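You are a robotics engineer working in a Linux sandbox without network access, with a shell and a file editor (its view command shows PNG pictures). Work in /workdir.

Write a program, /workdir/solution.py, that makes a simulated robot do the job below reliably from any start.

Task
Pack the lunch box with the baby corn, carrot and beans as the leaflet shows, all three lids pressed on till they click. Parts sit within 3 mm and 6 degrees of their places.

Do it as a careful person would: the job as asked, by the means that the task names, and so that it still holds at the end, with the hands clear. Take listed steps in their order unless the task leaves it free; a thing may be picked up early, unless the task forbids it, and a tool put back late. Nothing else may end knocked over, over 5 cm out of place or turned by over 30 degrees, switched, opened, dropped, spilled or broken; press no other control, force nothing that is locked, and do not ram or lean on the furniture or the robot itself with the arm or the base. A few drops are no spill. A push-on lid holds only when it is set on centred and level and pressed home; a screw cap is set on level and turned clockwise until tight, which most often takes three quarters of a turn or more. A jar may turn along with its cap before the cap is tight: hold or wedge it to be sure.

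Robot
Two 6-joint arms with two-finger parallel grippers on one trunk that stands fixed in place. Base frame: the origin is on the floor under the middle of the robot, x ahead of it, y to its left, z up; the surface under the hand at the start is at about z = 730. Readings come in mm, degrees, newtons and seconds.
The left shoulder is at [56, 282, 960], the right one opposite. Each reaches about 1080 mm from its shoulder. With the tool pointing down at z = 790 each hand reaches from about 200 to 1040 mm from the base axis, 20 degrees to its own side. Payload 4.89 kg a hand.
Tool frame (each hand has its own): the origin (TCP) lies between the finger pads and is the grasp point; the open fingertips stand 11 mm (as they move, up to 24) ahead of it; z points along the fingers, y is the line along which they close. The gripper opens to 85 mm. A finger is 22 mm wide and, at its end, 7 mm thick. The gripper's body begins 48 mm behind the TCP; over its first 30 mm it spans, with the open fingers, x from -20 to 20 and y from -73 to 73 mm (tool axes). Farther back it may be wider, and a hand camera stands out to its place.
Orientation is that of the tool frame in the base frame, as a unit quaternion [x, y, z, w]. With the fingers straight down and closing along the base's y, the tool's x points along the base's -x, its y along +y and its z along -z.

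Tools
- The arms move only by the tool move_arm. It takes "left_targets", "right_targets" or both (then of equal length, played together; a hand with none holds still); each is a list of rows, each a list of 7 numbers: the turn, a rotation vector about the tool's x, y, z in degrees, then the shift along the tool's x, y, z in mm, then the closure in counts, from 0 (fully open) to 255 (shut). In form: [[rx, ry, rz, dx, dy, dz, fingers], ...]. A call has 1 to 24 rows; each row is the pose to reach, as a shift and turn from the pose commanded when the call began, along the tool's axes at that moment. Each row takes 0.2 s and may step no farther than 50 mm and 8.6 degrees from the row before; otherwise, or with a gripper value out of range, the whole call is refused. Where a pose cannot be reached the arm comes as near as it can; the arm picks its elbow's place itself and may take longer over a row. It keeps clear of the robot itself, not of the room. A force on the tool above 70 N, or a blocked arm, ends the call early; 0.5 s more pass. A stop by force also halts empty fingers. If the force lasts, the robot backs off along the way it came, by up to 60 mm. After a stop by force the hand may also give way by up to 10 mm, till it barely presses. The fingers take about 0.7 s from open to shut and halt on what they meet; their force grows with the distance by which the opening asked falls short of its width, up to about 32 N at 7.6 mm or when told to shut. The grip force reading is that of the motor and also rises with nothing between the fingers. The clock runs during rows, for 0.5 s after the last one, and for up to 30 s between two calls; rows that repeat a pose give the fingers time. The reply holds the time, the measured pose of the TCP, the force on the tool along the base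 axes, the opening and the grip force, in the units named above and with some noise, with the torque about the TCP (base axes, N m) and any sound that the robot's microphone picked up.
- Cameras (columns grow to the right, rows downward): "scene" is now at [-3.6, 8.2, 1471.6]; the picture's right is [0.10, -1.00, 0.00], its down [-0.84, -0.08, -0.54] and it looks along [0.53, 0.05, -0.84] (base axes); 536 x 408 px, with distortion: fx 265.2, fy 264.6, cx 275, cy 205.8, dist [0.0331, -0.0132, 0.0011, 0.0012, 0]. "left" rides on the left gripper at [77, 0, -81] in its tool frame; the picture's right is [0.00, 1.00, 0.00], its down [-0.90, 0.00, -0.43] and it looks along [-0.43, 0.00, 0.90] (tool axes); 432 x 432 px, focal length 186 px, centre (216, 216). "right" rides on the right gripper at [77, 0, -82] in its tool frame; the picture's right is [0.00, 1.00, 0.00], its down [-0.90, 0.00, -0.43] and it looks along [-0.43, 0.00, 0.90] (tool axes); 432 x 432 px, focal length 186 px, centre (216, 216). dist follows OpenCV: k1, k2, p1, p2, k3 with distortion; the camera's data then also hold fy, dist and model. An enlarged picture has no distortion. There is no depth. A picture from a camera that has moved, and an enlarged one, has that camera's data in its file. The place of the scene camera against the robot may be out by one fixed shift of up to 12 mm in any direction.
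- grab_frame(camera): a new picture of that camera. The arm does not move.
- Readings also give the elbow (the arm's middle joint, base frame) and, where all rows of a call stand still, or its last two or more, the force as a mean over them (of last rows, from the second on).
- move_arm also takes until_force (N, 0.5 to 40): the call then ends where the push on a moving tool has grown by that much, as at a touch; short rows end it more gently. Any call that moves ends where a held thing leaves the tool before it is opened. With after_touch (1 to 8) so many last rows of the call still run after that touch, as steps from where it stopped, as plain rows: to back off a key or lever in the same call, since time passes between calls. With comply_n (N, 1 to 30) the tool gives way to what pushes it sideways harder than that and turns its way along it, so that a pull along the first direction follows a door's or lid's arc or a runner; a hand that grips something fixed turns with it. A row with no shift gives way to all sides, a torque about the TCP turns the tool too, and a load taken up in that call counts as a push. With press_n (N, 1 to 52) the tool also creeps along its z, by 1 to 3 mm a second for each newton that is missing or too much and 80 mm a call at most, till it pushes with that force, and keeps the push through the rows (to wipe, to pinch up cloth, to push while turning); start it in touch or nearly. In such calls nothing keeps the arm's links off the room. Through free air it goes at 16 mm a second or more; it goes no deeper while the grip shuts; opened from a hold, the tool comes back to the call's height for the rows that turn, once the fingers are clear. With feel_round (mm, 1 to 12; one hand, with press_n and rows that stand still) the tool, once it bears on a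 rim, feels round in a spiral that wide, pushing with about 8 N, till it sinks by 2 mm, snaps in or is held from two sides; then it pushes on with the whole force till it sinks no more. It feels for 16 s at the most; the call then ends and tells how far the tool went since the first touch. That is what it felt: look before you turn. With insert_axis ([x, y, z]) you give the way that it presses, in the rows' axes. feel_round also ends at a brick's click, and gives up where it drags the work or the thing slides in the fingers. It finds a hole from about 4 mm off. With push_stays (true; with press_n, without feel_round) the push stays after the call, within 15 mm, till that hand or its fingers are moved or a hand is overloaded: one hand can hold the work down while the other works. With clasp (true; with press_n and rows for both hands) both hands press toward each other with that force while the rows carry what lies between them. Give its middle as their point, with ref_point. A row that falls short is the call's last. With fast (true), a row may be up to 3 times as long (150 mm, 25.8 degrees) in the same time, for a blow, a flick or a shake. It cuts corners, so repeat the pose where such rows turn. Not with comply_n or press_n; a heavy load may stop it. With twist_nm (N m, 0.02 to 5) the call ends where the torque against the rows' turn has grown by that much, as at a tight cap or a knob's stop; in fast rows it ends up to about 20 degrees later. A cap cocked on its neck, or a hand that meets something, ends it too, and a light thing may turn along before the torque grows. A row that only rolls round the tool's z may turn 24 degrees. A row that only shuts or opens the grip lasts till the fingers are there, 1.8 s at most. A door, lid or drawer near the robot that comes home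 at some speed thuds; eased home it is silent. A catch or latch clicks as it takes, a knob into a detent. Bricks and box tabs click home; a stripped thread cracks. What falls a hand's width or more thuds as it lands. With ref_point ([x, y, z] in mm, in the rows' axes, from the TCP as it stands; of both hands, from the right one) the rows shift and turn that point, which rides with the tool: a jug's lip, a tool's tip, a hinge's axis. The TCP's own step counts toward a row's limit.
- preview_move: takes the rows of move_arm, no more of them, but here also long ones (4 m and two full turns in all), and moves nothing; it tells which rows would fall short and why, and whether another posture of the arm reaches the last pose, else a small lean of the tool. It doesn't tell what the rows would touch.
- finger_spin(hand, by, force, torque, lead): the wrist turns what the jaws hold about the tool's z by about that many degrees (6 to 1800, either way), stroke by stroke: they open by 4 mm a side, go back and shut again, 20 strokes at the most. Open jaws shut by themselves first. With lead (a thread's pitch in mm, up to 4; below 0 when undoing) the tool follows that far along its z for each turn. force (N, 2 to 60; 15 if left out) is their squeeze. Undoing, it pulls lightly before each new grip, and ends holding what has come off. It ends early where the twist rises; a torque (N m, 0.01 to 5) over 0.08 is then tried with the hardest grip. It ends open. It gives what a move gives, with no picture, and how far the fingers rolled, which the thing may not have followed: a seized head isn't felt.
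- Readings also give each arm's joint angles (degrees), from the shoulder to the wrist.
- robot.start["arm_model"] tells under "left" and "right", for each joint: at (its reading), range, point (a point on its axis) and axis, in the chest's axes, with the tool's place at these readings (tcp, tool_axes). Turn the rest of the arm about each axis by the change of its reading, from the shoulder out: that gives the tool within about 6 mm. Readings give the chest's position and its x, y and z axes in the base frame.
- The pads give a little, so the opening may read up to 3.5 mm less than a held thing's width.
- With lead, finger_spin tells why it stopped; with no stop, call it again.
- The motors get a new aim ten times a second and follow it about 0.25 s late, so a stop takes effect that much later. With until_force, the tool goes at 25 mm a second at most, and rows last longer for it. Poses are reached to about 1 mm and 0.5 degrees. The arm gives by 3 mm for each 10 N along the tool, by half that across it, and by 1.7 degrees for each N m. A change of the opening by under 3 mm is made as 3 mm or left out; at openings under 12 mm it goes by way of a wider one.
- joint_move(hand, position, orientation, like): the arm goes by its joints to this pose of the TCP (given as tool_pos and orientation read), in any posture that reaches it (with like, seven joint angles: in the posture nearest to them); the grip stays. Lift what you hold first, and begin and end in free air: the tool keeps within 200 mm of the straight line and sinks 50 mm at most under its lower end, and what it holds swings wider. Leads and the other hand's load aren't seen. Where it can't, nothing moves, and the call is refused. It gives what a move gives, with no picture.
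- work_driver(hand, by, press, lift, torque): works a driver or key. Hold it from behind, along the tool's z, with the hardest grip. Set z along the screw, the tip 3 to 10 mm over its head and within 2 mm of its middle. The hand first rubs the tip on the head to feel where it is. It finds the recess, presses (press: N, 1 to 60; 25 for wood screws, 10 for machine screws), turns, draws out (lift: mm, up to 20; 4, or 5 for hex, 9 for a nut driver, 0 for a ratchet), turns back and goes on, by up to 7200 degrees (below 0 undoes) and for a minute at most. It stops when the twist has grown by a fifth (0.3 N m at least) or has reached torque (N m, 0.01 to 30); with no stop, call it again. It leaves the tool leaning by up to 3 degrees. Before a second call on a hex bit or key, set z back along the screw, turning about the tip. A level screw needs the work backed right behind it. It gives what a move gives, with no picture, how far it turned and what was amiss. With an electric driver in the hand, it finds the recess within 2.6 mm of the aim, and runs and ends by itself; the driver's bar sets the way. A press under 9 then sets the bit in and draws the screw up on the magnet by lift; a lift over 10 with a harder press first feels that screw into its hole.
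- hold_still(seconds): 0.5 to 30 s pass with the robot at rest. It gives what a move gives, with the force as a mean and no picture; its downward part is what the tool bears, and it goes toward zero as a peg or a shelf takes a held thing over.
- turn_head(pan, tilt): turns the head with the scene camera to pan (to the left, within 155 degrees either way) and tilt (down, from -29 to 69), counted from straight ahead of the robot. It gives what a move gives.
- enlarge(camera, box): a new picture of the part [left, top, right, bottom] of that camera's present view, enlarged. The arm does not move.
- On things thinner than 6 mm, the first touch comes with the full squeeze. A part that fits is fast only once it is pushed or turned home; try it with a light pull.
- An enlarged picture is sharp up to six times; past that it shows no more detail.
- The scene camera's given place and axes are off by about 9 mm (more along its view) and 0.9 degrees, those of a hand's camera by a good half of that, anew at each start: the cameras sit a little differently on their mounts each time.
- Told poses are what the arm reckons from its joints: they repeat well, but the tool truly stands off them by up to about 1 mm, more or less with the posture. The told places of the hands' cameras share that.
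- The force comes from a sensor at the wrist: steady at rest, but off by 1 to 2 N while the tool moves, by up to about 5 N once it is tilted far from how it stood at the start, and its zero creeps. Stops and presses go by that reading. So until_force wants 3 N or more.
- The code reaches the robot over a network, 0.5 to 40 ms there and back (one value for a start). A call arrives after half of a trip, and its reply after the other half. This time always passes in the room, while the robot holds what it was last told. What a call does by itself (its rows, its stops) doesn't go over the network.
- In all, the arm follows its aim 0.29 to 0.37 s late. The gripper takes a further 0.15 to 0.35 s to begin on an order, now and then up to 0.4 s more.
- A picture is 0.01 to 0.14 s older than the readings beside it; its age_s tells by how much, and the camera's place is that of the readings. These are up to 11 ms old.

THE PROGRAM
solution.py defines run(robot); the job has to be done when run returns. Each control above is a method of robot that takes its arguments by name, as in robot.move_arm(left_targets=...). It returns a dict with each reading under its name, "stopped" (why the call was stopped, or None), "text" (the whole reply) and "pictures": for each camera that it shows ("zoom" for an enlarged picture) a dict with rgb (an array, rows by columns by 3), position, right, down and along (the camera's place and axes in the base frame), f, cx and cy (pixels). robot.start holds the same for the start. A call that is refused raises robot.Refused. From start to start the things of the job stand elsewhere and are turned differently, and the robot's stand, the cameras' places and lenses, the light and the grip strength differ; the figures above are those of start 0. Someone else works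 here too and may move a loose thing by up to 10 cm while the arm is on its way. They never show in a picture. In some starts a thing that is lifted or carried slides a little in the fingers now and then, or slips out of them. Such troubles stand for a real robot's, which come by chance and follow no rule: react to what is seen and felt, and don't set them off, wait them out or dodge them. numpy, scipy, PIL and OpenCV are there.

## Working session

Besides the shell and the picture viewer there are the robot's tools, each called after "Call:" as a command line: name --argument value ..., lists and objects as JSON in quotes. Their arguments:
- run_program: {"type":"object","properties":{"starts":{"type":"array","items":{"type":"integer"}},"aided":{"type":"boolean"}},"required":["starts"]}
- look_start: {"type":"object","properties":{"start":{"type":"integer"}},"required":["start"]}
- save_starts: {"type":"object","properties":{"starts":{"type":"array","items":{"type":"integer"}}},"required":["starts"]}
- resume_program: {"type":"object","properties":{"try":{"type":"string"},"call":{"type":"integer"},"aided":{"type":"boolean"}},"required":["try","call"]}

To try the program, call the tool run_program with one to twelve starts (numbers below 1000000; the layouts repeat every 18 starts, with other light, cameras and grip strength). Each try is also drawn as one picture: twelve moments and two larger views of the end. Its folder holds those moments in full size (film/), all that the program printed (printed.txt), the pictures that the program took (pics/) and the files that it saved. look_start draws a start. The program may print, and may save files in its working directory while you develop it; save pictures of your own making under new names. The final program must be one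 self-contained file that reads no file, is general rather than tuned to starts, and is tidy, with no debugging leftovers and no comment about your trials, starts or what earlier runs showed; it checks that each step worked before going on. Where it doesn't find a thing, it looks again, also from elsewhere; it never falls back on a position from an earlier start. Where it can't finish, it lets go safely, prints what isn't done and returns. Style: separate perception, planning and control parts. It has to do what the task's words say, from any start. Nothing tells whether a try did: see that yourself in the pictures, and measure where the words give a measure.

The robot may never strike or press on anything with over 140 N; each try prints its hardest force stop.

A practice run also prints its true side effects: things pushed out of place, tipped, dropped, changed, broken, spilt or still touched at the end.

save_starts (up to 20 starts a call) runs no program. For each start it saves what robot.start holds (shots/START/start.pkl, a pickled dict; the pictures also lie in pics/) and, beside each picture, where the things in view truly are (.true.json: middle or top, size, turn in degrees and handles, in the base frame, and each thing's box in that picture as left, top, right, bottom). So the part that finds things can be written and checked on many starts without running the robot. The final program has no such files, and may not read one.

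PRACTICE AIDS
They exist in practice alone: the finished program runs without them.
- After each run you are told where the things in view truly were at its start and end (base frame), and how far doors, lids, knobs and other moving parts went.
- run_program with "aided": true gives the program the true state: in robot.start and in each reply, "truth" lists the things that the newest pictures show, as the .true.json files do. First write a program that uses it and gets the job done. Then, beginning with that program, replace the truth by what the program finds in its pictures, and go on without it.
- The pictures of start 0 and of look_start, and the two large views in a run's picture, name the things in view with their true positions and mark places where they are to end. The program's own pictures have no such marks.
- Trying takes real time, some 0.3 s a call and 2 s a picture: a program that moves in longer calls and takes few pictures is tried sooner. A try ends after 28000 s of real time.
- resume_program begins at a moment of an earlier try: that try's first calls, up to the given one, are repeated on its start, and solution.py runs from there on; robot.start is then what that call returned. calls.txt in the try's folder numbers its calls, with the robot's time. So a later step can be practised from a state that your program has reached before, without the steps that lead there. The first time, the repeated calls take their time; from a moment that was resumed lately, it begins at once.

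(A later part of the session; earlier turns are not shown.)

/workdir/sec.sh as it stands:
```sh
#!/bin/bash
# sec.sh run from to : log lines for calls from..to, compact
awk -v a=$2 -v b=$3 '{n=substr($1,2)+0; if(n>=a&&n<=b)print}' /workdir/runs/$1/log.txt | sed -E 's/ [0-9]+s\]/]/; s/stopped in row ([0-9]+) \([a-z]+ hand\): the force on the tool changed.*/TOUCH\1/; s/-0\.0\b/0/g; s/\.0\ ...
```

```bash
cd /workdir && (./sec.sh 024_start4 92 134 170; echo ...; ./sec.sh 024_start4 488 548 170) | grep -v -E "settle [0-9]|find_row|ROW|recognise #[0-9]+ inspect [a-z]" | sed -E 's/check\/tidy\///'; cat dev/exp_drag.py | head -30
```

```text
[92] recognise #128 inspect/sight divider [546,-95.1,757.5,89.9,0,-0.2] d [-2.6,1.3,0,0.4,0,-0.2] q 0.75 ERR [-1,-0.1,0.5] 0 0
[93] r inspect/travel 5 [546.3,-94.6,844.9,89.9,-0.2,-0.1] F [-0.2,0,0] T [-0.02,-0.03,0.01] w 85.1 0 
[94] fit #129 inspect divider [546,-95,757.5,90,-0.1,-0.3] d [0.1,0,0,0,-0.1,0] q 0.76 ERR [-1,0,0.5] 0 0
[95] GRASP divider [546,-95,757.5,90,0,0] hold [0,0,-23.7,0,0,0] 15.6 -6.5
[96] r travel 5 [546.4,-94.6,809.5,89.9,-0.2,-0.1] F [-0.1,0.3,0.5] T [-0.03,-0.02,0.02] w 16.1 0 
[97] r probe 7 [546.5,-94.6,781.9,89.9,-0.2,-0.1] F [-0.1,-0.4,1] T [0.05,-0.02,0.02] w 16.1 0.1 
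[98] r grip 1 [546,-94.6,781.7,89.9,-0.3,0] F [-2.2,-0.2,0.7] T [0.02,0.02,0.06] w 3.7 26.7 
[99] r travel 17 [543.8,-92.3,846.3,86.8,-0.2,-0.2] F [0.3,0,0.5] T [0,0.01,0.01] w 0 24.8 stopped in row 5 (right hand): the held thing left the tool; the commanded 
[99] PRINT Trying again: stopped in row 5 (right hand): the held thing left the tool; the commanded pose is now the measured one
[100] r recover 3 [543.9,-92.3,845.9,86.8,-0.1,-0.1] F [0.1,-0.1,0.3] T [0.02,0.01,0.01] w 0 24.8 
[101] r recover 2 [543.9,-92.3,845.9,86.8,-0.1,-0.1] F [-0.2,-0.1,0.3] T [0.02,-0.02,0.01] w 0 24.7 
[101] ===== divider [0,-10,-2.5,0]
[102] r inspect/travel 5 [475.6,-59.1,889.7,86.8,-0.1,0.1] F [0.5,-0.5,0.1] T [0.05,0.07,0] w 85.1 0 
[104] recognise #131 inspect/sight divider [546,-95.1,757.5,89.9,0,-0.2] d [-3.8,2.4,0,0.4,0,-0.2] q 0.75 ERR [-1,-0.1,0.5] 0 0
[105] r inspect/travel 5 [545.8,-94.7,844.9,89.9,-0.1,-0.1] F [0.2,-0.3,-0.1] T [0.03,0.03,0.01] w 85.1 0.1 
[106] fit #132 inspect divider [545.8,-95.1,757.8,89.9,0,-0.5] d [0,0.1,0.3,0,0,-0.3] q 0.75 ERR [-1.2,-0.1,0.8] 0 0
[107] GRASP divider [545.8,-95.1,757.5,89.9,0,0] hold [0,0,-23.7,0,0,0] 15.6 -6.5
[108] r travel 5 [546,-94.8,809.5,89.9,-0.1,-0.1] F [0.6,-0.5,0.6] T [0.08,0.08,0.02] w 15.6 0 
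[109] r probe 7 [545.7,-94.7,780.7,89.9,-0.1,-0.1] F [0.1,-0.2,1] T [0.02,0.04,0.02] w 15.6 0 
[110] r grip 1 [545.7,-94.7,780.7,89.9,-0.1,-0.1] F [0.2,-0.3,1] T [0.03,0.05,0.02] w 3.7 26.8 
[111] r travel 17 [543,-93.8,845.6,86.9,-0.2,-0.2] F [0.4,0.1,-0.3] T [-0.01,0.05,0.03] w 0 24.8 stopped in row 5 (right hand): the held thing left the tool; the commande
[111] PRINT Trying again: stopped in row 5 (right hand): the held thing left the tool; the commanded pose is now the measured one
[112] r recover 3 [543.1,-93.7,845.4,86.9,-0.2,-0.2] F [0.4,-0.2,-0.1] T [0.03,0.05,0.02] w 0 25.2 
[113] r recover 2 [543.1,-93.7,845.5,86.9,-0.2,-0.2] F [0.4,0.1,-0.1] T [-0.01,0.03,0.01] w 0 25 
[113] ===== divider [0,-10,-2.5,0]
[114] r inspect/travel 5 [475.4,-60.3,890.4,86.9,-0.3,0.2] F [0.6,-0.3,0.3] T [0.05,0.09,0.01] w 85.1 0.1 
[116] recognise #134 inspect/sight divider [546,-95.1,757.5,89.9,0,-0.2] d [-2.6,1.6,0,0.4,0,-0.2] q 0.76 ERR [-1,-0.1,0.5] 0 0
[117] r inspect/travel 5 [546.2,-95.2,844.8,90,-0.2,0.1] F [-0.1,0.5,0.8] T [-0.09,0,0.02] w 85.1 0 
[118] fit #135 inspect divider [546,-95.1,757.4,90,-0.1,-0.2] d [0,0,-0.1,0,-0.1,0] q 0.76 ERR [-1,-0.1,0.4] 0 0
[119] GRASP divider [546,-95.1,757.5,90,0,0] hold [0,0,-23.7,0,0,0] 15.6 -6.5
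[120] r travel 5 [546.1,-95.1,809.3,90,-0.2,0.1] F [0.4,0,1] T [0.01,0.06,0.01] w 15.2 0.1 
[121] r probe 7 [546,-95.1,780.9,90,-0.2,0.1] F [0.4,0.4,1.1] T [-0.06,0.06,0] w 15.2 0 
[122] r grip 1 [545.9,-95.1,780.9,90,-0.2,0.1] F [0.3,-0.1,1.3] T [0,0.05,0] w 3.7 26.9 
[123] r travel 17 [457.9,-29.6,860.1,0.1,0.2,0.2] F [1,-0.6,0.3] T [0.09,0.13,0.01] w 3.7 26.5 
[124] fit #137 check_hold divider [458.1,-29.5,836.7,0.1,0.5,0.1] d [0.3,0.1,0,-0.1,0,0] q 0.82 ERR [-0.9,-0.5,-0.3] -90 0
[125] fit #138 check_base/measure box [422,-20.3,764,0,0,0] d [-0.6,-0.5,0,0,0,0] q 1
[126] r move 4 [422,-30.5,860.2,0.1,-0.2,0.1] F [0.7,0.2,0.4] T [-0.02,0.1,0.01] w 3.7 26.8 
[127] r seat 3 [421.7,-30.5,830.3,0.1,-0.2,0.1] F [-0.5,-0.1,0.2] T [0.01,-0.08,0.01] w 3.7 26.7 
[127] SETTLE 0 [0.08,-0.07,0.4,0.03,0.01,0.11] [0.08,-0.07,0.4,0.03,0.01,0.11]
[128] r seat/probe 24 [421.6,-30.4,794.6,0.1,-0.2,0.1] F [0.5,0.4,0.8] T [-0.06,0.07,0.01] w 3.7 26.6 
[129] r seat/probe 7 [421.4,-30.4,784.6,0.1,-0.2,0.1] F [0.1,0.2,0.6] T [-0.02,0.02,0.03] w 3.7 26.8 TOUCH7
[130] r let_go/grip 1 [421.4,-30.4,784.6,0.1,-0.2,0.1] F [0.6,0,0.4] T [0,0.1,0.03] w 8.1 0 
[131] r check/check_part/look_down_on/travel 4 [421.3,-30.3,844.9,0.1,-0.2,0.1] F [0.2,0,-0.1] T [-0.02,0.03,0.01] w 8.1 0.2 
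[132] r check/check_part/look_down_on/travel 4 [472.3,-30.4,844.9,0.2,-0.1,0.1] F [0.2,-0.3,0.3] T [0.05,0.02,-0.01] w 85.1 0.1 
[133] fit #139 check/check_part/check_base/measure box [421.9,-20.4,764,0,0,0] d [-0.1,0,0,0,0,0] q 1
[134] fit #140 check/check_part/measure divider [421.6,-30.1,761.5,0.1,0,0] d [-0.3,0.2,0,0.1,0,0] q 1 ERR [-0.4,-0.1,0.5] -90 0
[134] PLACED divider [-0.3,0.2,0,0.1,0,0]
[134] ===== baby corn [0,88.1,-10.8,0]
...
[488] r travel 22 [328,-137.8,805.9,-69.8,0.1,0.2] F [0.1,0.3,0.8] T [-0.05,0.01,0.01] w 53.1 0 
[489] r probe 7 [327.6,-137.8,778.4,-69.8,0.1,0.2] F [0.3,0.1,0.7] T [-0.01,0.05,0.03] w 53.1 0.2 
[490] r grip 1 [327.5,-137.8,778.5,-69.8,0.1,0.2] F [-0.1,0.1,1] T [-0.03,0.01,0.03] w 39.6 29.4 
[491] r travel 8 [422.2,-51.5,868,-89.6,0.2,0.2] F [-0.1,-0.3,-0.6] T [0.05,-0.04,0.02] w 39.6 29.3 
[492] fit #260 check_hold sauce pot [422.3,-52,843,-89.5,0.2,0.2] d [0.4,0.1,0,0,0,0] q 0.93 ERR [-0.7,0,0] -104 0
[493] fit #261 check_base/measure box [422.4,-19.6,764,0,0,0] d [-0.3,0.2,0,0,0,0] q 1
[494] r move 4 [421.9,-96.2,867.8,-90,0.3,0.2] F [-0.4,0.3,0] T [-0.03,-0.06,0.03] w 39.6 29.2 
[495] r seat 4 [422.1,-96.1,827.9,-90,0.3,0.2] F [-0.4,-0.4,0.5] T [0.07,-0.08,0.01] w 39.6 29.4 
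[497] SETTLE 2 [-0.94,-0.27,0.4,0.01,0.19,0.16] [-0.04,0.03,0,0.01,0.19,0.16]
[498] r seat/probe 24 [422.4,-96.8,792.6,-90,0.3,0.3] F [-0.2,-0.3,0.5] T [0.04,-0.04,0.03] w 39.6 29.5 
[499] r seat/probe 7 [422.3,-96.7,782.5,-90,0.3,0.2] F [0.6,0,0.5] T [-0.02,0.08,0.03] w 39.6 29.8 TOUCH7
[500] r let_go/grip 1 [422.3,-96.7,782.5,-90,0.3,0.2] F [0.8,-0.3,0.1] T [0.03,0.11,0.03] w 43.9 0.1 
[501] r check/check_part/look_down_on/travel 4 [422.3,-96.9,844.6,-90,0.3,0.3] F [0.1,-0.1,-0.1] T [0.02,0,-0.01] w 43.9 0.1 
[502] r check/check_part/look_down_on/travel 4 [422.2,-147,844.6,-90,0.3,0.2] F [0.1,1.2,0] T [-0.17,-0.01,0] w 84.9 0.1 
[503] fit #262 check/check_part/check_base/measure box [422.3,-19.5,764,0,0,0] d [-0.2,0.1,0,0,0,0] q 1
[504] fit #263 check/check_part/measure sauce pot [422.5,-96.9,757.5,-90,0,0] d [-0.6,0.2,0,0,0,0] q 0.96 ERR [-0.5,0.1,0.5] -104 0
[504] PLACED sauce pot [-0.6,0.2,0,0,0,0]
[504] ===== sauce pot lid [0,0,12.5,0]
[505] r inspect/travel 15 [419.8,-195.5,889.8,10,-0.2,0.4] F [-0.1,0.3,-0.2] T [-0.04,-0.03,0.01] w 84.9 0.1 
[507] recognise #264 inspect/sight sauce pot lid [402.2,-269.8,748.1,90,-1.2,0.2] d [1.6,1.6,0.1,0,-1.2,0.2] q 1 ERR [-0.8,0.2,0.1] -90 0
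[508] r inspect/travel 5 [402.3,-269.4,844.2,10,-0.1,0.2] F [0.1,0.3,0.2] T [-0.05,0,0] w 84.9 0 
[509] fit #265 inspect sauce pot lid [402.1,-269.8,747.7,90,0.7,0.4] d [-0.1,0.1,-0.4,0,1.9,0.2] q 1 ERR [-0.9,0.2,-0.3] -90 0
[510] GRASP sauce pot lid [402.1,-269.8,748,90,0,0] hold [0,0,-21,0,0,0] 53 -6.5
[511] r travel 11 [402.1,-269.4,796.5,-29.7,-0.1,0] F [0.3,0,0.6] T [-0.01,0.04,0.02] w 53.6 0.1 
[512] r probe 7 [402.4,-269.5,768.1,-29.7,-0.1,0] F [0.2,0,0.7] T [-0.01,0.02,0.03] w 53.6 0.2 
[513] r grip 1 [402.4,-269.5,768.2,-30.1,-0.1,0.1] F [-0.5,0.3,0.9] T [-0.03,-0.08,0.02] w 40.5 31 
[514] r travel 13 [422.2,-151.5,844.6,-89.6,0.3,0] F [0,-0.2,0.1] T [0.03,0,0.01] w 40 30.9 
[515] fit #267 check_hold sauce pot lid [422.2,-149.5,824.4,-89.6,0.6,-0.1] d [-1.7,0,0,0,0,0] q 0.55 ERR [-0.8,1.5,3.4] -146 0
[516] fit #268 check_base/measure box [422.1,-19.7,764,0,0,0] d [-0.2,-0.2,0,0,0,0] q 1
[517] fit #269 check_base/measure sauce pot [422.3,-97,757.5,-90,0,0] d [-0.1,0,0,0,0,0] q 1 ERR [-0.7,0,0.5] -104 0
[518] r move 4 [421.7,-98.3,844.9,-89.6,0.3,0] F [0.1,-0.4,0.2] T [0.05,-0.01,0.01] w 40 31.2 
[519] r seat 3 [421.8,-98.5,816.9,-89.6,0.3,0] F [-0.4,0,0.1] T [0.01,-0.06,0.02] w 40 31.1 
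[520] SETTLE 1 [-0.36,-0.49,-0.3,0.4,0.4,0] [-0.06,0.11,0.4,-0.01,-0.08,0]
[521] r seat/probe 19 [422.2,-98.7,797.2,-90,-0.2,-0.1] F [0.3,0.4,1.5] T [0.03,0.01,0.02] w 40 30.8 TOUCH16
[522] r seat/rub 23 [422.2,-98.4,796.8,-90,-0.2,-0.1] F [0.5,0.5,1.2] T [-0.09,0.03,0.03] w 40 30.7 
[523] r seat/probe 5 [422.4,-98.1,796.5,-90,-0.2,-0.1] F [0.5,0.8,1.8] T [-0.07,0.01,0.01] w 40 30.4 TOUCH3
[524] r seat/rub 23 [422.4,-98.2,796.3,-90,-0.2,-0.1] F [-0.4,0.1,3.4] T [0.1,0.07,0.01] w 40 30.2 
[525] r seat/probe 5 [422.5,-98.1,796.4,-90,-0.2,-0.1] F [0,-0.1,1.5] T [0.07,0,0.01] w 40 31.2 TOUCH3
[526] r seat/rub 23 [422.3,-98.1,796.1,-90,-0.1,-0.1] F [0,0.2,4.6] T [0.04,0.1,0.01] w 40 30.9 
[527] r seat/probe 5 [422.4,-98.4,796.1,-90,-0.2,-0.1] F [0.1,0.5,1] T [-0.06,0,0.01] w 40 30.8 TOUCH4
[527] PRINT Trying again: the sauce pot lid does not go in
[528] r recover 3 [422.4,-98.3,796.1,-90,-0.2,-0.1] F [0.1,0.1,1.3] T [-0.03,0.03,0.01] w 40 31 
[529] r recover 4 [422.4,-99.1,844.8,-90,-0.2,-0.1] F [-0.1,-0.1,-0.5] T [-0.01,-0.03,0] w 40 31.1 
[529] ===== sauce pot lid [0,0,12.5,0]
[530] r travel 4 [421.6,-153.9,844.6,-89.8,0,0] F [0.1,0.4,0] T [-0.07,0.02,0.02] w 40 30.7 
[531] fit #270 check_hold sauce pot lid [421.6,-151.6,824.4,-89.9,0.2,-0.1] d [-0.4,0,0,0,0,0] q 0.92 ERR [-1.4,2.4,3.4] -147 6
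[532] fit #271 check_base/measure box [422.2,-20.1,764,0,0,0] d [0.1,-0.4,0,0,0,0] q 1
[533] fit #272 check_base/measure sauce pot [422.4,-99,757.5,-90,0,0] d [1.6,0,0,0,0,0] q 0.99 ERR [-0.6,0,0.5] -160 0
[534] r move 4 [421.5,-101.2,844.8,-89.8,-0.1,-0.1] F [0.6,-0.6,-0.2] T [0.09,0.07,0.01] w 40 30.9 
[535] r seat 3 [422.4,-101.1,817.2,-89.8,0,0] F [0.3,0.4,0.4] T [-0.06,0.01,0.02] w 40 30.7 
[535] SETTLE 0 [-0.19,-0.04,0,0.13,0.08,0] [-0.19,-0.04,0,0.13,0.08,0]
[536] r seat/probe 19 [422.5,-100.7,809,-89.8,0,0] F [-0.2,-0.3,0.8] T [0.07,-0.04,0.02] w 40 30.8 TOUCH8
[537] r seat/rub 23 [422,-100.5,808.9,-89.8,0,0] F [0,1.9,3.2] T [0.01,0.03,0.02] w 40 30.8 
[538] r seat/probe 13 [421.9,-100.7,808.6,-89.8,-0.1,-0.1] F [0.2,0.3,0.8] T [-0.02,0.02,0.03] w 40 30.7 TOUCH3
[539] r seat/rub 23 [421.7,-100.4,808.5,-89.8,0,0] F [0.1,2.3,3.3] T [-0.03,0.05,0.03] w 40 30.7 
[540] r seat/probe 13 [421.8,-100.5,808.5,-89.8,-0.2,0] F [0.7,0.3,1.1] T [-0.02,0.04,0.04] w 40 31.3 TOUCH3
[541] r seat/rub 23 [422.6,-101.2,807.1,-89.8,0.1,-0.1] F [-0.5,2.7,0.7] T [-0.07,0.03,0.01] w 40 30.8 
[542] r seat/probe 13 [422.5,-100.5,796.4,-89.8,-0.1,-0.1] F [0.4,0.2,2.3] T [0.01,0.07,0.02] w 40 30.6 TOUCH11
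[542] PRINT Trying again: the sauce pot lid does not go in
[543] r recover 3 [422.5,-100.5,796.4,-89.8,-0.1,-0.1] F [0.4,-0.1,2.1] T [0.05,0.08,0.02] w 40 30.9 
[544] r recover 4 [422.2,-101.1,845.1,-89.8,-0.1,-0.1] F [0.3,-0.1,-0.2] T [0.03,0.04,0] w 40 30.7 
[546] r recover/lay_aside/travel 11 [510,-162,793,-134.7,0.3,-0.1] F [0.7,0.5,0.8] T [-0.08,0.09,0.02] w 40 30.8 
[547] r recover/lay_aside/probe 11 [510.4,-161.9,773.3,-134.7,0.3,-0.1] F [0.4,-0.2,0.7] T [0.04,0.04,0.02] w 40 30.9 TOUCH11
[548] r recover/lay_aside/let_go/grip 1 [510.3,-161.8,773.3,-134.7,0.3,-0.1] F [0.3,-0.3,0.7] T [0.05,0.03,0.03] w 49.9 0 
[548] ===== sauce pot lid [0,0,12.5,0]

def run(robot):
    robot.start['pictures']['left']=robot.grab_frame(camera='left')['pictures']['left']
    arm=Arm(robot,'left')
    def corn():
        r=robot.grab_frame(camera='left'); T=r['truth']
        b=[t for t in T if t['name']=='lunch box']
        c=min([t for t in T if 'corn' in t['name']],key=lambda t:np.hypot(t['centre'][0]-573,t['centre'][1]-100))
        print('   corn',c['centre'],c['yaw'],c['tilt'],[t['centre'] for t in T if 'divider' in t['name']][:1]); return np.array(c['centre'],float),c['yaw']
    def st(s): print(s,np.round(coords(arm.pose)[:4],1),arm.reading('ft_force'),arm.width)
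    def up():
        arm.move(at_height(arm.aim,850))
    def drag(dx,dy,dyaw,yaw,w,extra):
        c,cy=corn(); h=frame(c[0]-5,c[1],760.4+fingertip(w),yaw+(cy if dyaw else 0))
        arm.travel(raised(h,6),width=w); arm.probe(9,step=1,force=3); st('touch')
        a=raised(arm.aim,-extra); b=frame(dx,dy)@a@frame(yaw=dyaw)
        arm.play([a,a]); st('bear')
        arm.play(arm.path([b],step=1.5,turn=2)); st(f'drag {dx,dy,dyaw,yaw,w,extra}'); up()
    drag(0,0,-8,90,36,0.5)
    drag(0,5,0,90,36,0.5)
    drag(0,-5,0,90,36,1.5)
    drag(4,0,0,90,36,0.5)
    drag(-4,0,0,0,0,0.5)
    drag(0,3,0,0,0,0.5)
    drag(0,-3,0,0,0,0.0)
    # outer face of shut fingers
    c,cy=corn(); h=frame(c[0]-5,c[1]-7.2-6.5-2.5,751+24.3,0)
    arm.travel(raised(h,35),width=0); print(arm.probe(35,step=3,force=3)); st('down')
    arm.play(arm.path([frame(0,7)@arm.aim],step=1.5)); st('outer push'); up()
    # pad
```

```bash
cd /workdir && (./sec.sh 024_start4 553 631 150) | grep -v -E "settle [0-9]|find_row|ROW|recognise #[0-9]+ inspect|travel|SETTLE|recover|====" | sed -E 's/check\/tidy\///; s/ T \[[^]]*\]//'; grep -h -E "check_hold" runs/024*/log.txt | sed -E 's/ [0-9]+s\] fit #[0-9]+ put\/check_hold//; s/-0\.0\b/0/g; s/\.0\b//g; s/, /,/g; s/ \[[^]]*\] d/ d/' | awk '{print}' | cut -c1-100
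```

```text
[554] fit #274 inspect sauce pot lid [509.7,-162.4,748,90,-0.4,1.5] d [0,0.1,0,0,1.1,1.1] q 1 ERR [-1.3,-0.4,0] 169 0
[555] GRASP sauce pot lid [509.7,-162.4,748,90,0,0] hold [0,0,-21,0,0,0] 53 -6.5
[557] r probe 7 [509.8,-162,768.9,-49.7,-0.1,0.3] F [0.2,-0.1,0] w 53.1 0.1 
[558] r grip 1 [509.8,-162.1,769.1,-49.7,-0.1,0.3] F [-0.1,0.1,0.7] w 40.7 30.9 
[560] fit #276 check_hold sauce pot lid [422.5,-154.2,823.7,-89.6,0.3,0.1] d [0.1,0.1,0,0,0,0] q 1 ERR [-1.5,-0.2,-0.3] 128 1
[561] fit #277 check_base/measure box [422.5,-21.5,764,0.2,0,0] d [0.3,-1.4,0,0.1,0,0] q 1
[562] fit #278 check_base/measure sauce pot [419.5,-93.3,757.5,-89.8,0,0] d [-7.1,-3.4,0,0,0,0] q 0.42 ERR [-1.5,-4.3,-9.5] -180 90
[563] r move 4 [419.2,-92.9,844.9,-89.7,0.2,0.3] F [0.4,-0.2,-0.3] w 40.7 30.3 
[564] r seat 3 [419.1,-93.1,818.4,-89.7,0.2,0.3] F [0.1,0.2,0.6] w 40.7 30.7 
[567] r seat/probe 19 [419.7,-93.5,814.1,-89.8,0.1,0.1] F [0.5,0.7,1] w 40.7 31 TOUCH5
[568] r seat/rub 23 [419.7,-92.6,814.3,-89.8,0.1,0.2] F [0.2,0.2,3.5] w 40.7 30.6 
[569] r seat/probe 16 [420,-92.5,814.3,-89.8,0,0.2] F [-0.1,-0.3,1.1] w 40.7 30.1 TOUCH3
[570] r seat/rub 23 [419.3,-92.7,814.3,-89.8,0,0.2] F [0.5,0.5,3.3] w 40.7 31 
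[571] r seat/probe 16 [419.7,-92.7,814.3,-89.8,0,0.2] F [0.5,-0.1,1.1] w 40.7 30.2 TOUCH3
[572] r seat/rub 23 [419.7,-92.6,814.3,-89.8,0.2,0.2] F [0.1,1,3.7] w 40.7 30.7 
[573] r seat/probe 16 [419.9,-92.6,814.3,-89.8,0.1,0.1] F [0.4,0.2,1.5] w 40.7 30.6 TOUCH3
[573] PRINT Trying again: the sauce pot lid does not go in
[577] fit #279 check_hold sauce pot lid [418.5,-148.6,823.9,-89.8,0.3,0] d [0,0,0,0,0,0] q 1 ERR [-1.5,-0.6,-0.1] 128 1
[578] fit #280 check_base/measure box [422.4,-22,764,0.2,0,0] d [-0.1,-0.6,0,0,0,0] q 1
[579] fit #281 check_base/measure sauce pot [420.1,-92.6,757.5,-89.8,0,0] d [-1.2,0.7,0,0,0,0] q 0.43 ERR [-0.9,-3.6,-8.5] -180 90
[580] r move 4 [418.9,-92.9,845,-89.8,0.1,0.1] F [0.3,-0.2,-0.3] w 40.7 30.4 
[581] r seat 3 [419.6,-92.9,817.7,-89.8,0.1,0.1] F [0.3,1.2,0.6] w 40.7 31 
[585] r seat/probe 19 [420.1,-92.3,814.1,-89.8,0,0.2] F [0.5,0.1,1.1] w 40.7 31 TOUCH5
[586] r seat/rub 23 [420,-91.9,814.1,-89.8,0,0.2] F [0.7,0.2,3.2] w 40.7 30.4 
[587] r seat/probe 16 [420.2,-92,814.1,-89.8,0,0.2] F [0.2,0.2,0.7] w 40.7 31 TOUCH3
[588] r seat/rub 23 [420.1,-91.8,814.1,-89.8,0,0.2] F [0.3,0.4,3.9] w 40.5 30.5 
[589] r seat/probe 16 [420.3,-91.8,814.1,-89.8,0,0.2] F [0.6,0.4,1.4] w 40.5 30.9 TOUCH3
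[590] r seat/rub 23 [419.9,-92.2,814.2,-89.8,0.2,0.1] F [0,0.9,2.3] w 40.5 30.9 
[591] r seat/probe 16 [420.1,-91.9,814.1,-89.8,0,0.2] F [0.2,0.2,0.7] w 40.5 30.9 TOUCH2
[591] PRINT Trying again: the sauce pot lid does not go in
[603] fit #283 inspect sauce pot lid [511.6,-160.5,748.4,90,-0.6,1.9] d [0.1,0.1,0.3,0,0.7,1.4] q 1 ERR [-1.4,0.5,0.4] 83 0
[604] GRASP sauce pot lid [511.6,-160.5,748,90,0,0] hold [0,0,-21,0,0,0] 53 -6.5
[606] r probe 7 [511.7,-160.9,769.4,-50.1,-0.1,0] F [-0.1,0.2,0.4] w 53.1 0 
[607] r grip 1 [511.6,-160.9,769.5,-50.1,-0.1,0] F [0.2,0.1,0.7] w 40.7 31.1 
[609] fit #285 check_hold sauce pot lid [419.9,-148.4,823.3,-89.4,0.2,0] d [0.5,0.1,0,0,0,0] q 1 ERR [-1.1,-0.4,-0.7] 43 1
[610] fit #286 check_base/measure box [422.5,-22,764,0.1,0,0] d [0.1,0,0,0,0,0] q 1
[611] fit #287 check_base/measure sauce pot [420.2,-92.5,757.5,-89.9,0,0] d [-0.1,0.1,0,0,0,0] q 0.42 ERR [-0.8,-3.5,-8.5] -180 90
[612] r move 4 [419,-92.6,844.6,-89.4,0,0.2] F [0.3,-0.7,0.2] w 40.7 30.6 
[613] r seat 3 [419.8,-92.7,818.5,-89.5,-0.1,0.2] F [0.5,0.4,0.2] w 40.7 31.1 
[618] r seat/probe 19 [420.2,-92.6,814,-90,0.1,0.2] F [0.3,-0.1,0.9] w 40.7 31 TOUCH6
[619] r seat/rub 23 [420.6,-92.2,813.9,-90,0.1,0.2] F [-0.1,-0.4,2.9] w 40.7 30.8 
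[620] r seat/probe 15 [420.3,-92.2,813.9,-90,0.1,0.2] F [-0.1,0,1.1] w 40.7 30.9 TOUCH3
[621] r seat/rub 23 [420.4,-92.1,813.9,-90,0.1,0.2] F [-0.5,-0.2,4.1] w 40.7 31.2 
[622] r seat/probe 15 [420.6,-92.2,814,-90,0.1,0.1] F [-0.3,-0.2,0.5] w 40.7 31.3 TOUCH3
[623] r seat/rub 23 [420.2,-92.3,814,-90,0.3,0.2] F [0,1.1,3.2] w 40.7 30.5 
[624] r seat/probe 15 [420.5,-92.2,814,-90,0.1,0.1] F [0.3,0.1,1.4] w 40.7 31.1 TOUCH3
[624] PRINT Trying again: the sauce pot lid does not go in
[628] fit #288 check_hold sauce pot lid [419.9,-148,823.3,-89.4,0.3,0.1] d [0,0,0,0,0,0] q 1 ERR [-1.1,0,-0.7] 43 1
[629] fit #289 check_base/measure box [422.6,-21.8,764,0.1,0,0] d [0.1,0.2,0,0,0,0] q 1
[630] fit #290 check_base/measure sauce pot [420.7,-92.4,757.5,-89.9,0,0] d [0.1,0.4,0,0,0,0] q 0.4 ERR [-1.3,-3.4,-8.5] -180 90
[630] PRINT Giving up: the sauce pot is not where it was
[79 divider d [-0.4,-0.1,0,0,0,0] q 0.84 ERR [0.3,0.5,0] 90 0
[104 divider d [-0.3,-0.1,0,0,0,0] q 0.84 ERR [0.6,0.4,-0.4] 90 0
[143 baby corn d [0.1,0.1,0,-0.1,0,0] q 0.91 ERR [0.6,0.1,0.4] 0 2
[194 baby corn d [-0.1,0,0,-0.3,0,0] q 0.91 ERR [-0.2,0.2,0.6] 0 2
[280 baby corn d [0.1,-0.2,0,0.1,0,0] q 0.79 ERR [-0.2,-0.1,0.8] 0 1
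[302 carrot d [0.1,0,0,0,0,0] q 0.91 ERR [0.3,-0.4,0.8] 180 0
[357 carrot d [0.3,0.1,0,0,0,0] q 1 ERR [1.2,-0.1,-0.6] 0 0
[394 carrot d [-0.3,-0.1,0,-0.1,0,0] q 0.98 ERR [0.5,0.6,-0.1] -180 0
[416 bean d [-0.5,-0.1,0,0,0,0] q 0.74 ERR [0.8,0.1,-0.1] 180 1
[497 bean d [-0.8,-0.2,0,-0.1,0,0] q 0.98 ERR [0.5,0.3,0.1] -180 179
[521 bean d [0.1,0.1,0,-0.2,0,0] q 0.83 ERR [1,0,-0.1] -180 1
[69 divider d [-0.3,0,0,0,0,0] q 0.89 ERR [1.4,0.7,0.4] 90 0
[96 divider d [0.2,0,0,0,0,0] q 0.84 ERR [0.1,-0.4,-0.6] -90 0
[120 baby corn d [0.6,0,0,-0.3,0,0] q 0.94 ERR [1.4,-0.1,0.9] 0 2
[155 baby corn d [0.1,0,0,-0.1,0,0] q 0.99 ERR [0.5,0,0.8] 0 44
[237 baby corn d [0,0.2,0,-0.4,0,0] q 0.54 ERR [0.6,0.6,0] 0 1
[263 carrot d [-0.3,0,0,0,0,0] q 1 ERR [1.6,0.7,-0.1] 0 0
[285 carrot d [0,-0.1,0,0.2,0,0] q 0.91 ERR [0.4,0.5,0.8] -180 6
[337 carrot d [0.2,0.1,0,0,0,0] q 0.64 ERR [0.2,0.2,0.1] 180 0
[359 bean d [-0.2,0,0,0,0,0] q 0.95 ERR [1.8,-0.2,0.4] 0 1
[536 bean d [-0.3,0,0,0,0,0] q 1 ERR [1.4,0.4,0.9] 0 0
[618 bean d [-0.2,0.2,0,-0.2,0,0] q 0.66 ERR [1.2,-0.1,-0.1] 0 2
[657 sauce pot d [-0.4,0,0,0,0,0] q 0.95 ERR [0.1,0.2,0.4] 98 0
[684 sauce pot lid d [0,0.1,0,0,0,0] q 1 ERR [0.1,0.4,0.3] -145 1
[733 box lid d [0,0,0,0.1,0,0] q 0.95 ERR [0,-0.4,-0.6] -90 0
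[748 box lid d [1.2,-0.3,0,0,0,0] q 0.64 ERR [0.5,0.9,4] -90 0
[795 box lid d [0.2,0,0,0.1,0,0] q 0.99 ERR [0.8,-0.9,-0.4] -90 0
[832 chopstick d [0.1,0,0,0,0,0] q 1 ERR [-0.5,0.2,0] -90 0
[855 chopstick d [-0.1,0.1,0,0,0,0] q 1 ERR [-0.1,1.1,0] -90 0
[881 chopstick cover d [-0.7,-0.1,0,0,0,0] q 1
[73 divider d [-0.5,-0.1,0,0,0,0] q 0.89 ERR [0.1,-0.4,-0.8] 90 0
[124 divider d [0.3,0.1,0,-0.1,0,0] q 0.82 ERR [-0.9,-0.5,-0.3] -90 0
[161 baby corn d [-0.6,-0.1,0,-0.3,0,0] q 0.94 ERR [-1.1,-0.5,0.1] 0 2
[198 baby corn d [-2.2,0,0,-0.3,0,0] q 0.96 ERR [-0.9,0.1,0.5] 0 1
[233 baby corn d [-0.5,0.2,0,-0.5,0,0] q 0.61 ERR [-0.8,-0.1,0.8] 0 1
[271 carrot d [-0.8,0,0,0,0,0] q 0.79 ERR [-0.4,0.2,0] 180 0
[307 carrot d [-0.3,0.1,0,-0.1,0,0] q 0.83 ERR [-0.2,0.3,-0.4] 180 0
[357 carrot d [-0.6,0.1,0,0,0,0] q 0.88 ERR [-0.6,-0.1,0.1] 180 1
[377 bean d [1.5,-0.2,0,0,0,0] q 0.9 ERR [-0.6,0.6,1.7] 0 0
[432 bean d [-0.3,0,0,-0.2,0,0] q 0.8 ERR [-1,0.3,-0.3] 0 1
[469 bean d [0,-0.3,0,0.2,0,0] q 0.68 ERR [-0.4,-0.3,-0.3] -180 0
[492 sauce pot d [0.4,0.1,0,0,0,0] q 0.93 ERR [-0.7,0,0] -104 0
[515 sauce pot lid d [-1.7,0,0,0,0,0] q 0.55 ERR [-0.8,1.5,3.4] -146 0
[531 sauce pot lid d [-0.4,0,0,0,0,0] q 0.92 ERR [-1.4,2.4,3.4] -147 6
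[560 sauce pot lid d [0.1,0.1,0,0,0,0] q 1 ERR [-1.5,-0.2,-0.3] 128 1
[577 sauce pot lid d [0,0,0,0,0,0] q 1 ERR [-1.5,-0.6,-0.1] 128 1
[609 sauce pot lid d [0.5,0.1,0,0,0,0] q 1 ERR [-1.1,-0.4,-0.7] 43 1
[628 sauce pot lid d [0,0,0,0,0,0] q 1 ERR [-1.1,0,-0.7] 43 1
[79 divider d [-0.6,0.1,0,0.1,0,0] q 0.86 ERR [0.7,0,-0.7] 90 0
[102 divider d [0.5,0.1,0,-0.1,0,0] q 0.91 ERR [0.2,0,0.2] -90 0
[127 baby corn d [0,-0.1,0,0.2,0,0] q 0.9 ERR [0.1,0.2,0.6] 0 1
[163 baby corn d [0.1,-0.2,0,0,0,0] q 0.94 ERR [0,0.3,0.1] 0 2
[237 baby corn d [0.2,0,0,0.2,0,0] q 0.64 ERR [0.1,0.2,0.4] 1 89
[259 carrot d [-0.5,0.3,0,0.1,0,0] q 0.98 ERR [0.6,-0.2,-0.3] 0 1
[280 carrot d [0,0,0,0,0,0] q 0.98 ERR [0.2,0.8,0.8] -180 2
[303 carrot d [-1,-0.3,0,0.1,0,0] q 0.88 ERR [1,0.3,-0.1] 0 0
[325 bean d [-0.1,0.1,0,-0.1,0,0] q 0.77 ERR [0.5,0.2,0.1] 0 1
[379 bean d [0,-0.1,0,0,0,0] q 0.93 ERR [0.6,0.2,0.6] 0 1
[405 bean d [0,-0.1,0,0,0,0] q 0.95 ERR [0.7,0.2,-0.4] -180 1
[425 sauce pot d [-0.8,-0.1,0,0,0,0] q 0.91 ERR [0,0.5,-0.4] -168 0
[449 sauce pot lid d [0.1,0.1,0,0,0,0] q 1 ERR [-0.4,-0.5,0.3] -110 1
[504 box lid d [0.4,-0.1,0,-0.1,0,0] q 0.95 ERR [-0.4,-0.1,0.5] -90 1
[537 chopstick d [-0.3,0,0,-0.1,0,0] q 1 ERR [-0.4,-0.3,-0.1] -90 0
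[563 chopstick d [-0.2,0,0,0,0,0] q 1 ERR [-0.8,0.6,0.3] -90 0
[589 chopstick cover d [-0.4,-0.1,0,0.1,0,0] q 1
```

```bash
cd /workdir && (./sec.sh 024_start8 449 474 150; ./sec.sh 024_start8 504 524 150; ./sec.sh 024_start8 537 551 190;  ./sec.sh 024_start8 588 610 150) | grep -v -E "settle [0-9]|find_row|recognise #[0-9]+ inspect|travel|recover|====" | sed -E 's/check\/tidy\///; s/ T \[[^]]*\]//; s/check_base\/measure/m/; s/check\/check_part\///; s/press_home\///'; grep -h -E "GRASP|PRINT" runs/024_start11/log.txt runs/024_start4/log.txt | grep -B1 -E "afresh|not where" | grep -v "^--" | cut -c1-150
```

```text
[449] fit #240 check_hold sauce pot lid [571.6,-155.5,824.3,-89.9,-0.2,0] d [0.1,0.1,0,0,0,0] q 1 ERR [-0.4,-0.5,0.3] -110 1
[450] fit #241 m box [573.1,-22.4,764,-0.1,0,0] d [-0.4,-0.3,0,-0.1,0,0] q 1
[451] fit #242 m sauce pot [572.8,-101.3,757.5,-90.1,0,0] d [0,0,0,0,0,0] q 1 ERR [-0.2,-0.3,0.5] -168 0
[452] r move 4 [571.3,-100.4,844.2,-89.8,0.2,-0.1] F [0.5,-0.4,0] w 40.7 33.7 
[453] r seat 3 [571.3,-100.6,816.5,-89.8,0.2,-0.1] F [0.5,0.1,0.2] w 40.7 33.6 
[461] SETTLE 8 [-0.06,-1.39,-0.6,0.29,0.06,-0.08] [-0.06,-0.19,-0.5,-0.03,0.06,-0.08]
[462] r seat/probe 19 [572.7,-100.8,791.3,-90.2,0.2,-0.1] F [0.1,0.5,1.3] w 40.7 33.9 TOUCH19
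[463] r let_go/grip 1 [572.7,-100.8,791.3,-90.2,0.2,-0.1] F [0.6,0,0.5] w 44.3 0.1 
[466] fit #243 measure sauce pot lid [572.9,-101.6,770,-90.1,0,0] d [0.3,0.1,0,0,0,0] q 1 ERR [-0.1,-0.6,-1] -110 0
[468] r probe 8 [571.4,-101.3,801.3,-90.2,0.2,-0.1] F [0.8,0.7,1.2] w 20.2 0.1 TOUCH8
[469] r press 1 [571.6,-101.2,801.2,-90.2,0.2,-0.1] F [0.4,0.1,5] w 20.2 0 
[470] r press 1 [571.9,-101.1,801,-90.2,0.2,0] F [-1,-0.2,11.6] w 20.2 0.5 
[471] r press 1 [571.9,-100.7,800.8,-90.2,0.2,0] F [-0.4,1,16.4] w 20.2 0.7 
[472] r press 1 [572.1,-100.6,800.6,-90.2,0.2,0.2] F [-1.5,-0.6,22.8] w 20.5 2.3 
[473] r press 1 [572,-101.1,799.2,-90.2,0.3,0.2] F [-2.2,-0.2,24.5] w 20.5 2.1 heard: snap
[474] r press 5 [571.2,-101.4,805.9,-90.2,0.2,-0.1] F [0.6,0.7,-0.5] w 20.2 0.1 
[474] PLACED sauce pot lid [0.3,0.1,0,0,0,0]
[504] fit #264 check_hold box lid [451.6,-21.1,821.5,89.9,-0.3,0.4] d [0.4,-0.1,0,-0.1,0,0] q 0.95 ERR [-0.4,-0.1,0.5] -90 1
[505] fit #265 m box [573.2,-22.5,764,-0.1,0,0] d [0,-0.3,0,0.1,0,0] q 1
[506] r move 5 [571.9,-22.9,845.1,90.1,-0.1,0.2] F [0.3,0.3,-0.9] w 28.8 34.2 
[507] r seat 2 [571.6,-23,826.4,90.1,-0.1,0.4] F [0.3,0.3,-0.3] w 28.8 33.6 
[511] SETTLE 4 [0,1.5,-0.1,-0.02,-0.24,0.4] [0,0.1,-0.2,0.07,0,0]
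[512] r seat/probe 9 [573.1,-23,816.7,90.2,0.2,0] F [0.7,0.1,0.8] w 28.8 33.7 TOUCH9
[513] r let_go/grip 1 [573.1,-23,816.7,90.2,0.2,0] F [0.7,0.2,0.5] w 33.1 0.1 
[516] fit #266 m shut box [573,-23,764,-0.1,0,0] d [-0.2,-0.5,0,0,0,0] q 1
[517] fit #267 measure box lid [573,-23,791.5,89.9,0,0] d [0,0,0,0,0,0] q 0.99 ERR [0,0,-1.5] -90 0
[519] r probe 8 [571.3,-23.2,827.1,90.2,0.1,0.1] F [0.6,0.3,1.8] w 20.5 0.5 TOUCH8
[520] r press 1 [571.5,-23.1,826.8,90.2,0.1,0.1] F [-0.1,-0.2,6.6] w 20.5 0.4 
[521] r press 1 [571.7,-22.9,826.6,90,0.1,0.1] F [-1.1,-0.6,11.2] w 20.5 0.4 
[522] r press 1 [571.8,-22.5,826.4,90,0.1,0.1] F [-2.4,-1.2,15.7] w 20.9 0.9 
[523] r press 1 [572.1,-22.6,825,90,0,0] F [-2.1,-2.5,17.9] w 22.7 1.4 heard: snap
[524] r press 5 [571.7,-22.7,831.7,90,0,0.2] F [0.4,0.3,-0.3] w 20.2 0.1 
[524] PLACED box lid [0,0,0,0,0,0]
[537] fit #271 check_hold chopstick [531.6,-22.3,844.9,-89.9,0.4,-0.1] d [-0.3,0,0,-0.1,0,0] q 1 ERR [-0.4,-0.3,-0.1] -90 0
[538] fit #272 m shut box [572.8,-21.9,764,0,0,0] d [-0.2,1.1,0,0.1,0,0] q 1
[539] fit #273 m box lid [572.9,-22,791.5,90,0,0] d [-0.1,-0.1,0,0,0,0] q 0.96 ERR [-0.1,0,-0.5] -90 0
[539] RELEASE [0,0,13]
[540] r lower 6 [566.8,-22.4,839.5,90.1,0.4,0.2] F [0.7,0.3,0.3] w 6.5 33.2 
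[544] SETTLE 4 [-0.12,1.42,-0.1,0.05,0.16,0.24] [-0.02,0.02,0,0.05,0.16,0.24]
[545] r lower/probe 5 [568.1,-22.6,827.7,90.1,0.4,0.2] F [0.2,0.3,0.3] w 6.5 32.9 
[546] r let_go/grip 1 [568.1,-22.7,827.7,90.1,0.4,0.2] F [0.6,0.2,0.6] w 10.1 0.1 
[549] fit #274 check_row/m shut box [573.1,-22.1,764,-0.1,0,0] d [0.4,-0.1,0,-0.1,0,0] q 0.99
[550] fit #275 check_row/m box lid [573.1,-22.1,791.5,89.9,0,0] d [0,0.1,0,0,0,0] q 1 ERR [0.1,-0.1,-0.5] -90 0
[551] ROW chopstick v180 [[0.5,-0.8,0.3]] true [([0.9,-5.1,0],-90,0)]
[551] PLACED chopstick [0.5,-0.8,0,0.3,0,0]
[589] fit #290 check_hold chopstick cover [476.6,-22.3,827.9,89.9,0,0.5] d [-0.4,-0.1,0,0.1,0,0] q 1
[590] fit #291 m shut box [568.6,-22.2,764,0,0,0] d [-4.7,-0.2,0,0.1,0,0] q 0.87
[591] fit #292 m box lid [572.8,-22.2,791.5,89.9,0,0] d [0,-4.2,0,-0.1,0,0] q 0.8 ERR [-0.2,-0.2,-0.5] -90 0
[592] r move 5 [571.1,-21.1,846,89.8,0.1,0.1] F [0,-0.1,0.1] w 35.6 33.9 
[593] r seat 2 [571.1,-21,833,89.8,0.1,0.1] F [0.3,0.1,0.2] w 35.6 33.6 
[595] SETTLE 2 [0.56,1.56,-0.1,0.05,0.09,0.08] [0.06,0.15,-0.4,0.05,0.09,0.08]
[596] r seat/probe 12 [572.8,-21.6,817.1,89.8,0,0] F [0.5,-0.3,1.2] w 35.6 33.3 TOUCH12
[597] r let_go/grip 1 [572.8,-21.6,817,89.8,0,0] F [0.3,-0.2,0.5] w 39.6 0.2 
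[600] fit #293 measure chopstick cover [573,-24.3,798,89.8,0,0] d [-2.1,-0.3,0,-0.1,0,0] q 0.89
[602] r probe 8 [572.3,-24.3,830.5,89.8,0,0.2] F [0.8,0.1,1.1] w 19.4 0 TOUCH8
[603] r press 1 [572.4,-24.3,830.3,89.8,0,0.2] F [0,0,4.4] w 19.4 0.1 
[604] r press 1 [572.3,-24.1,830,89.8,0,-0.2] F [0.6,-0.9,10.8] w 19.4 0.1 
[605] r press 1 [572.6,-24.5,828.9,89.8,0,0] F [-1.7,-2.7,13.4] w 20.2 0.3 heard: snap
[606] r press 4 [572,-24.5,835.5,89.8,0,0.2] F [0.5,0,-0.4] w 19.4 0 
[606] PLACED chopstick cover [-2.1,-0.3,0,-0.1,0,0]
[609] PRINT Not done: chopstick (lies off its place),chopstick (lies off its place)
[609] END cpu 46.724046034
[123 148s] GRASP baby corn [764.2, 278.4, 749.2, 26.3, -0.0, 0.0] hold [0.0, 0.0, -9.4, -90.0, -0.0, 0.0] 85.2 3.9
[130 163s] PRINT Trying again: the baby corn has to be taken afresh
[172 217s] GRASP baby corn [526.7, 405.1, 749.2, 175.1, -0.0, 0.0] hold [-24.0, 0.0, -21.6, 0.0, -0.0, 0.0] 26.4 -3.5
[180 235s] PRINT Trying again: the baby corn has to be taken afresh
[259 352s] GRASP baby corn [716.8, 446.4, 737.2, -165.3, -0.0, 0.0] hold [-24.0, 0.0, -21.6, -180.0, -0.0, 0.0] 21.4 -2.2
[266 365s] PRINT Trying again: the baby corn has to be taken afresh
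[297 406s] GRASP carrot [655.2, 252.4, 748.0, 59.8, -0.0, 0.0] hold [0.0, 0.0, -24.1, 0.0, -0.0, 0.0] 24 -6.5
[329 438s] PRINT Trying again: the carrot is not where it was
[337 445s] GRASP carrot [559.4, 442.9, 736.0, 4.1, -0.0, 0.0] hold [-3.0, 0.0, -13.1, -90.0, -0.0, 0.0] 85.2 0.1
[344 461s] PRINT Trying again: the carrot has to be taken afresh
[477 628s] GRASP bean [412.7, 298.4, 735.0, 107.4, -0.0, 0.0] hold [-12.0, 0.0, -21.9, 0.0, -0.0, 0.0] 17.2 -4.4
[484 641s] PRINT Trying again: the bean has to be taken afresh
[141 171s] GRASP baby corn [352.1, 212.8, 749.2, 59.1, -0.0, 0.0] hold [-12.0, 0.0, -21.6, 0.0, -0.0, 0.0] 26.4 -0.4
[148 183s] PRINT Trying again: the baby corn has to be taken afresh
[228 288s] GRASP baby corn [536.9, 361.7, 749.2, 105.6, -0.0, 0.0] hold [0.0, 0.0, -21.6, 0.0, -0.0, 0.0] 26.4 -6.5
[258 318s] PRINT Trying again: the carrot is not where it was
[337 404s] GRASP carrot [635.8, 134.6, 743.7, 64.2, 9.7, 18.3] hold [5.9, 0.0, -25.1, 0.0, 9.7, 0.0] 24 -4.6
[344 417s] PRINT Trying again: the carrot has to be taken afresh
[449 544s] GRASP bean [629.6, 380.3, 735.0, 91.7, -0.0, 0.0] hold [-12.0, 0.0, -21.9, 0.0, -0.0, 0.0] 22.2 -4.9
[456 557s] PRINT Trying again: the bean has to be taken afresh
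[624 831s] PRINT Trying again: the sauce pot lid does not go in
[630 835s] PRINT Giving up: the sauce pot is not where it was
```

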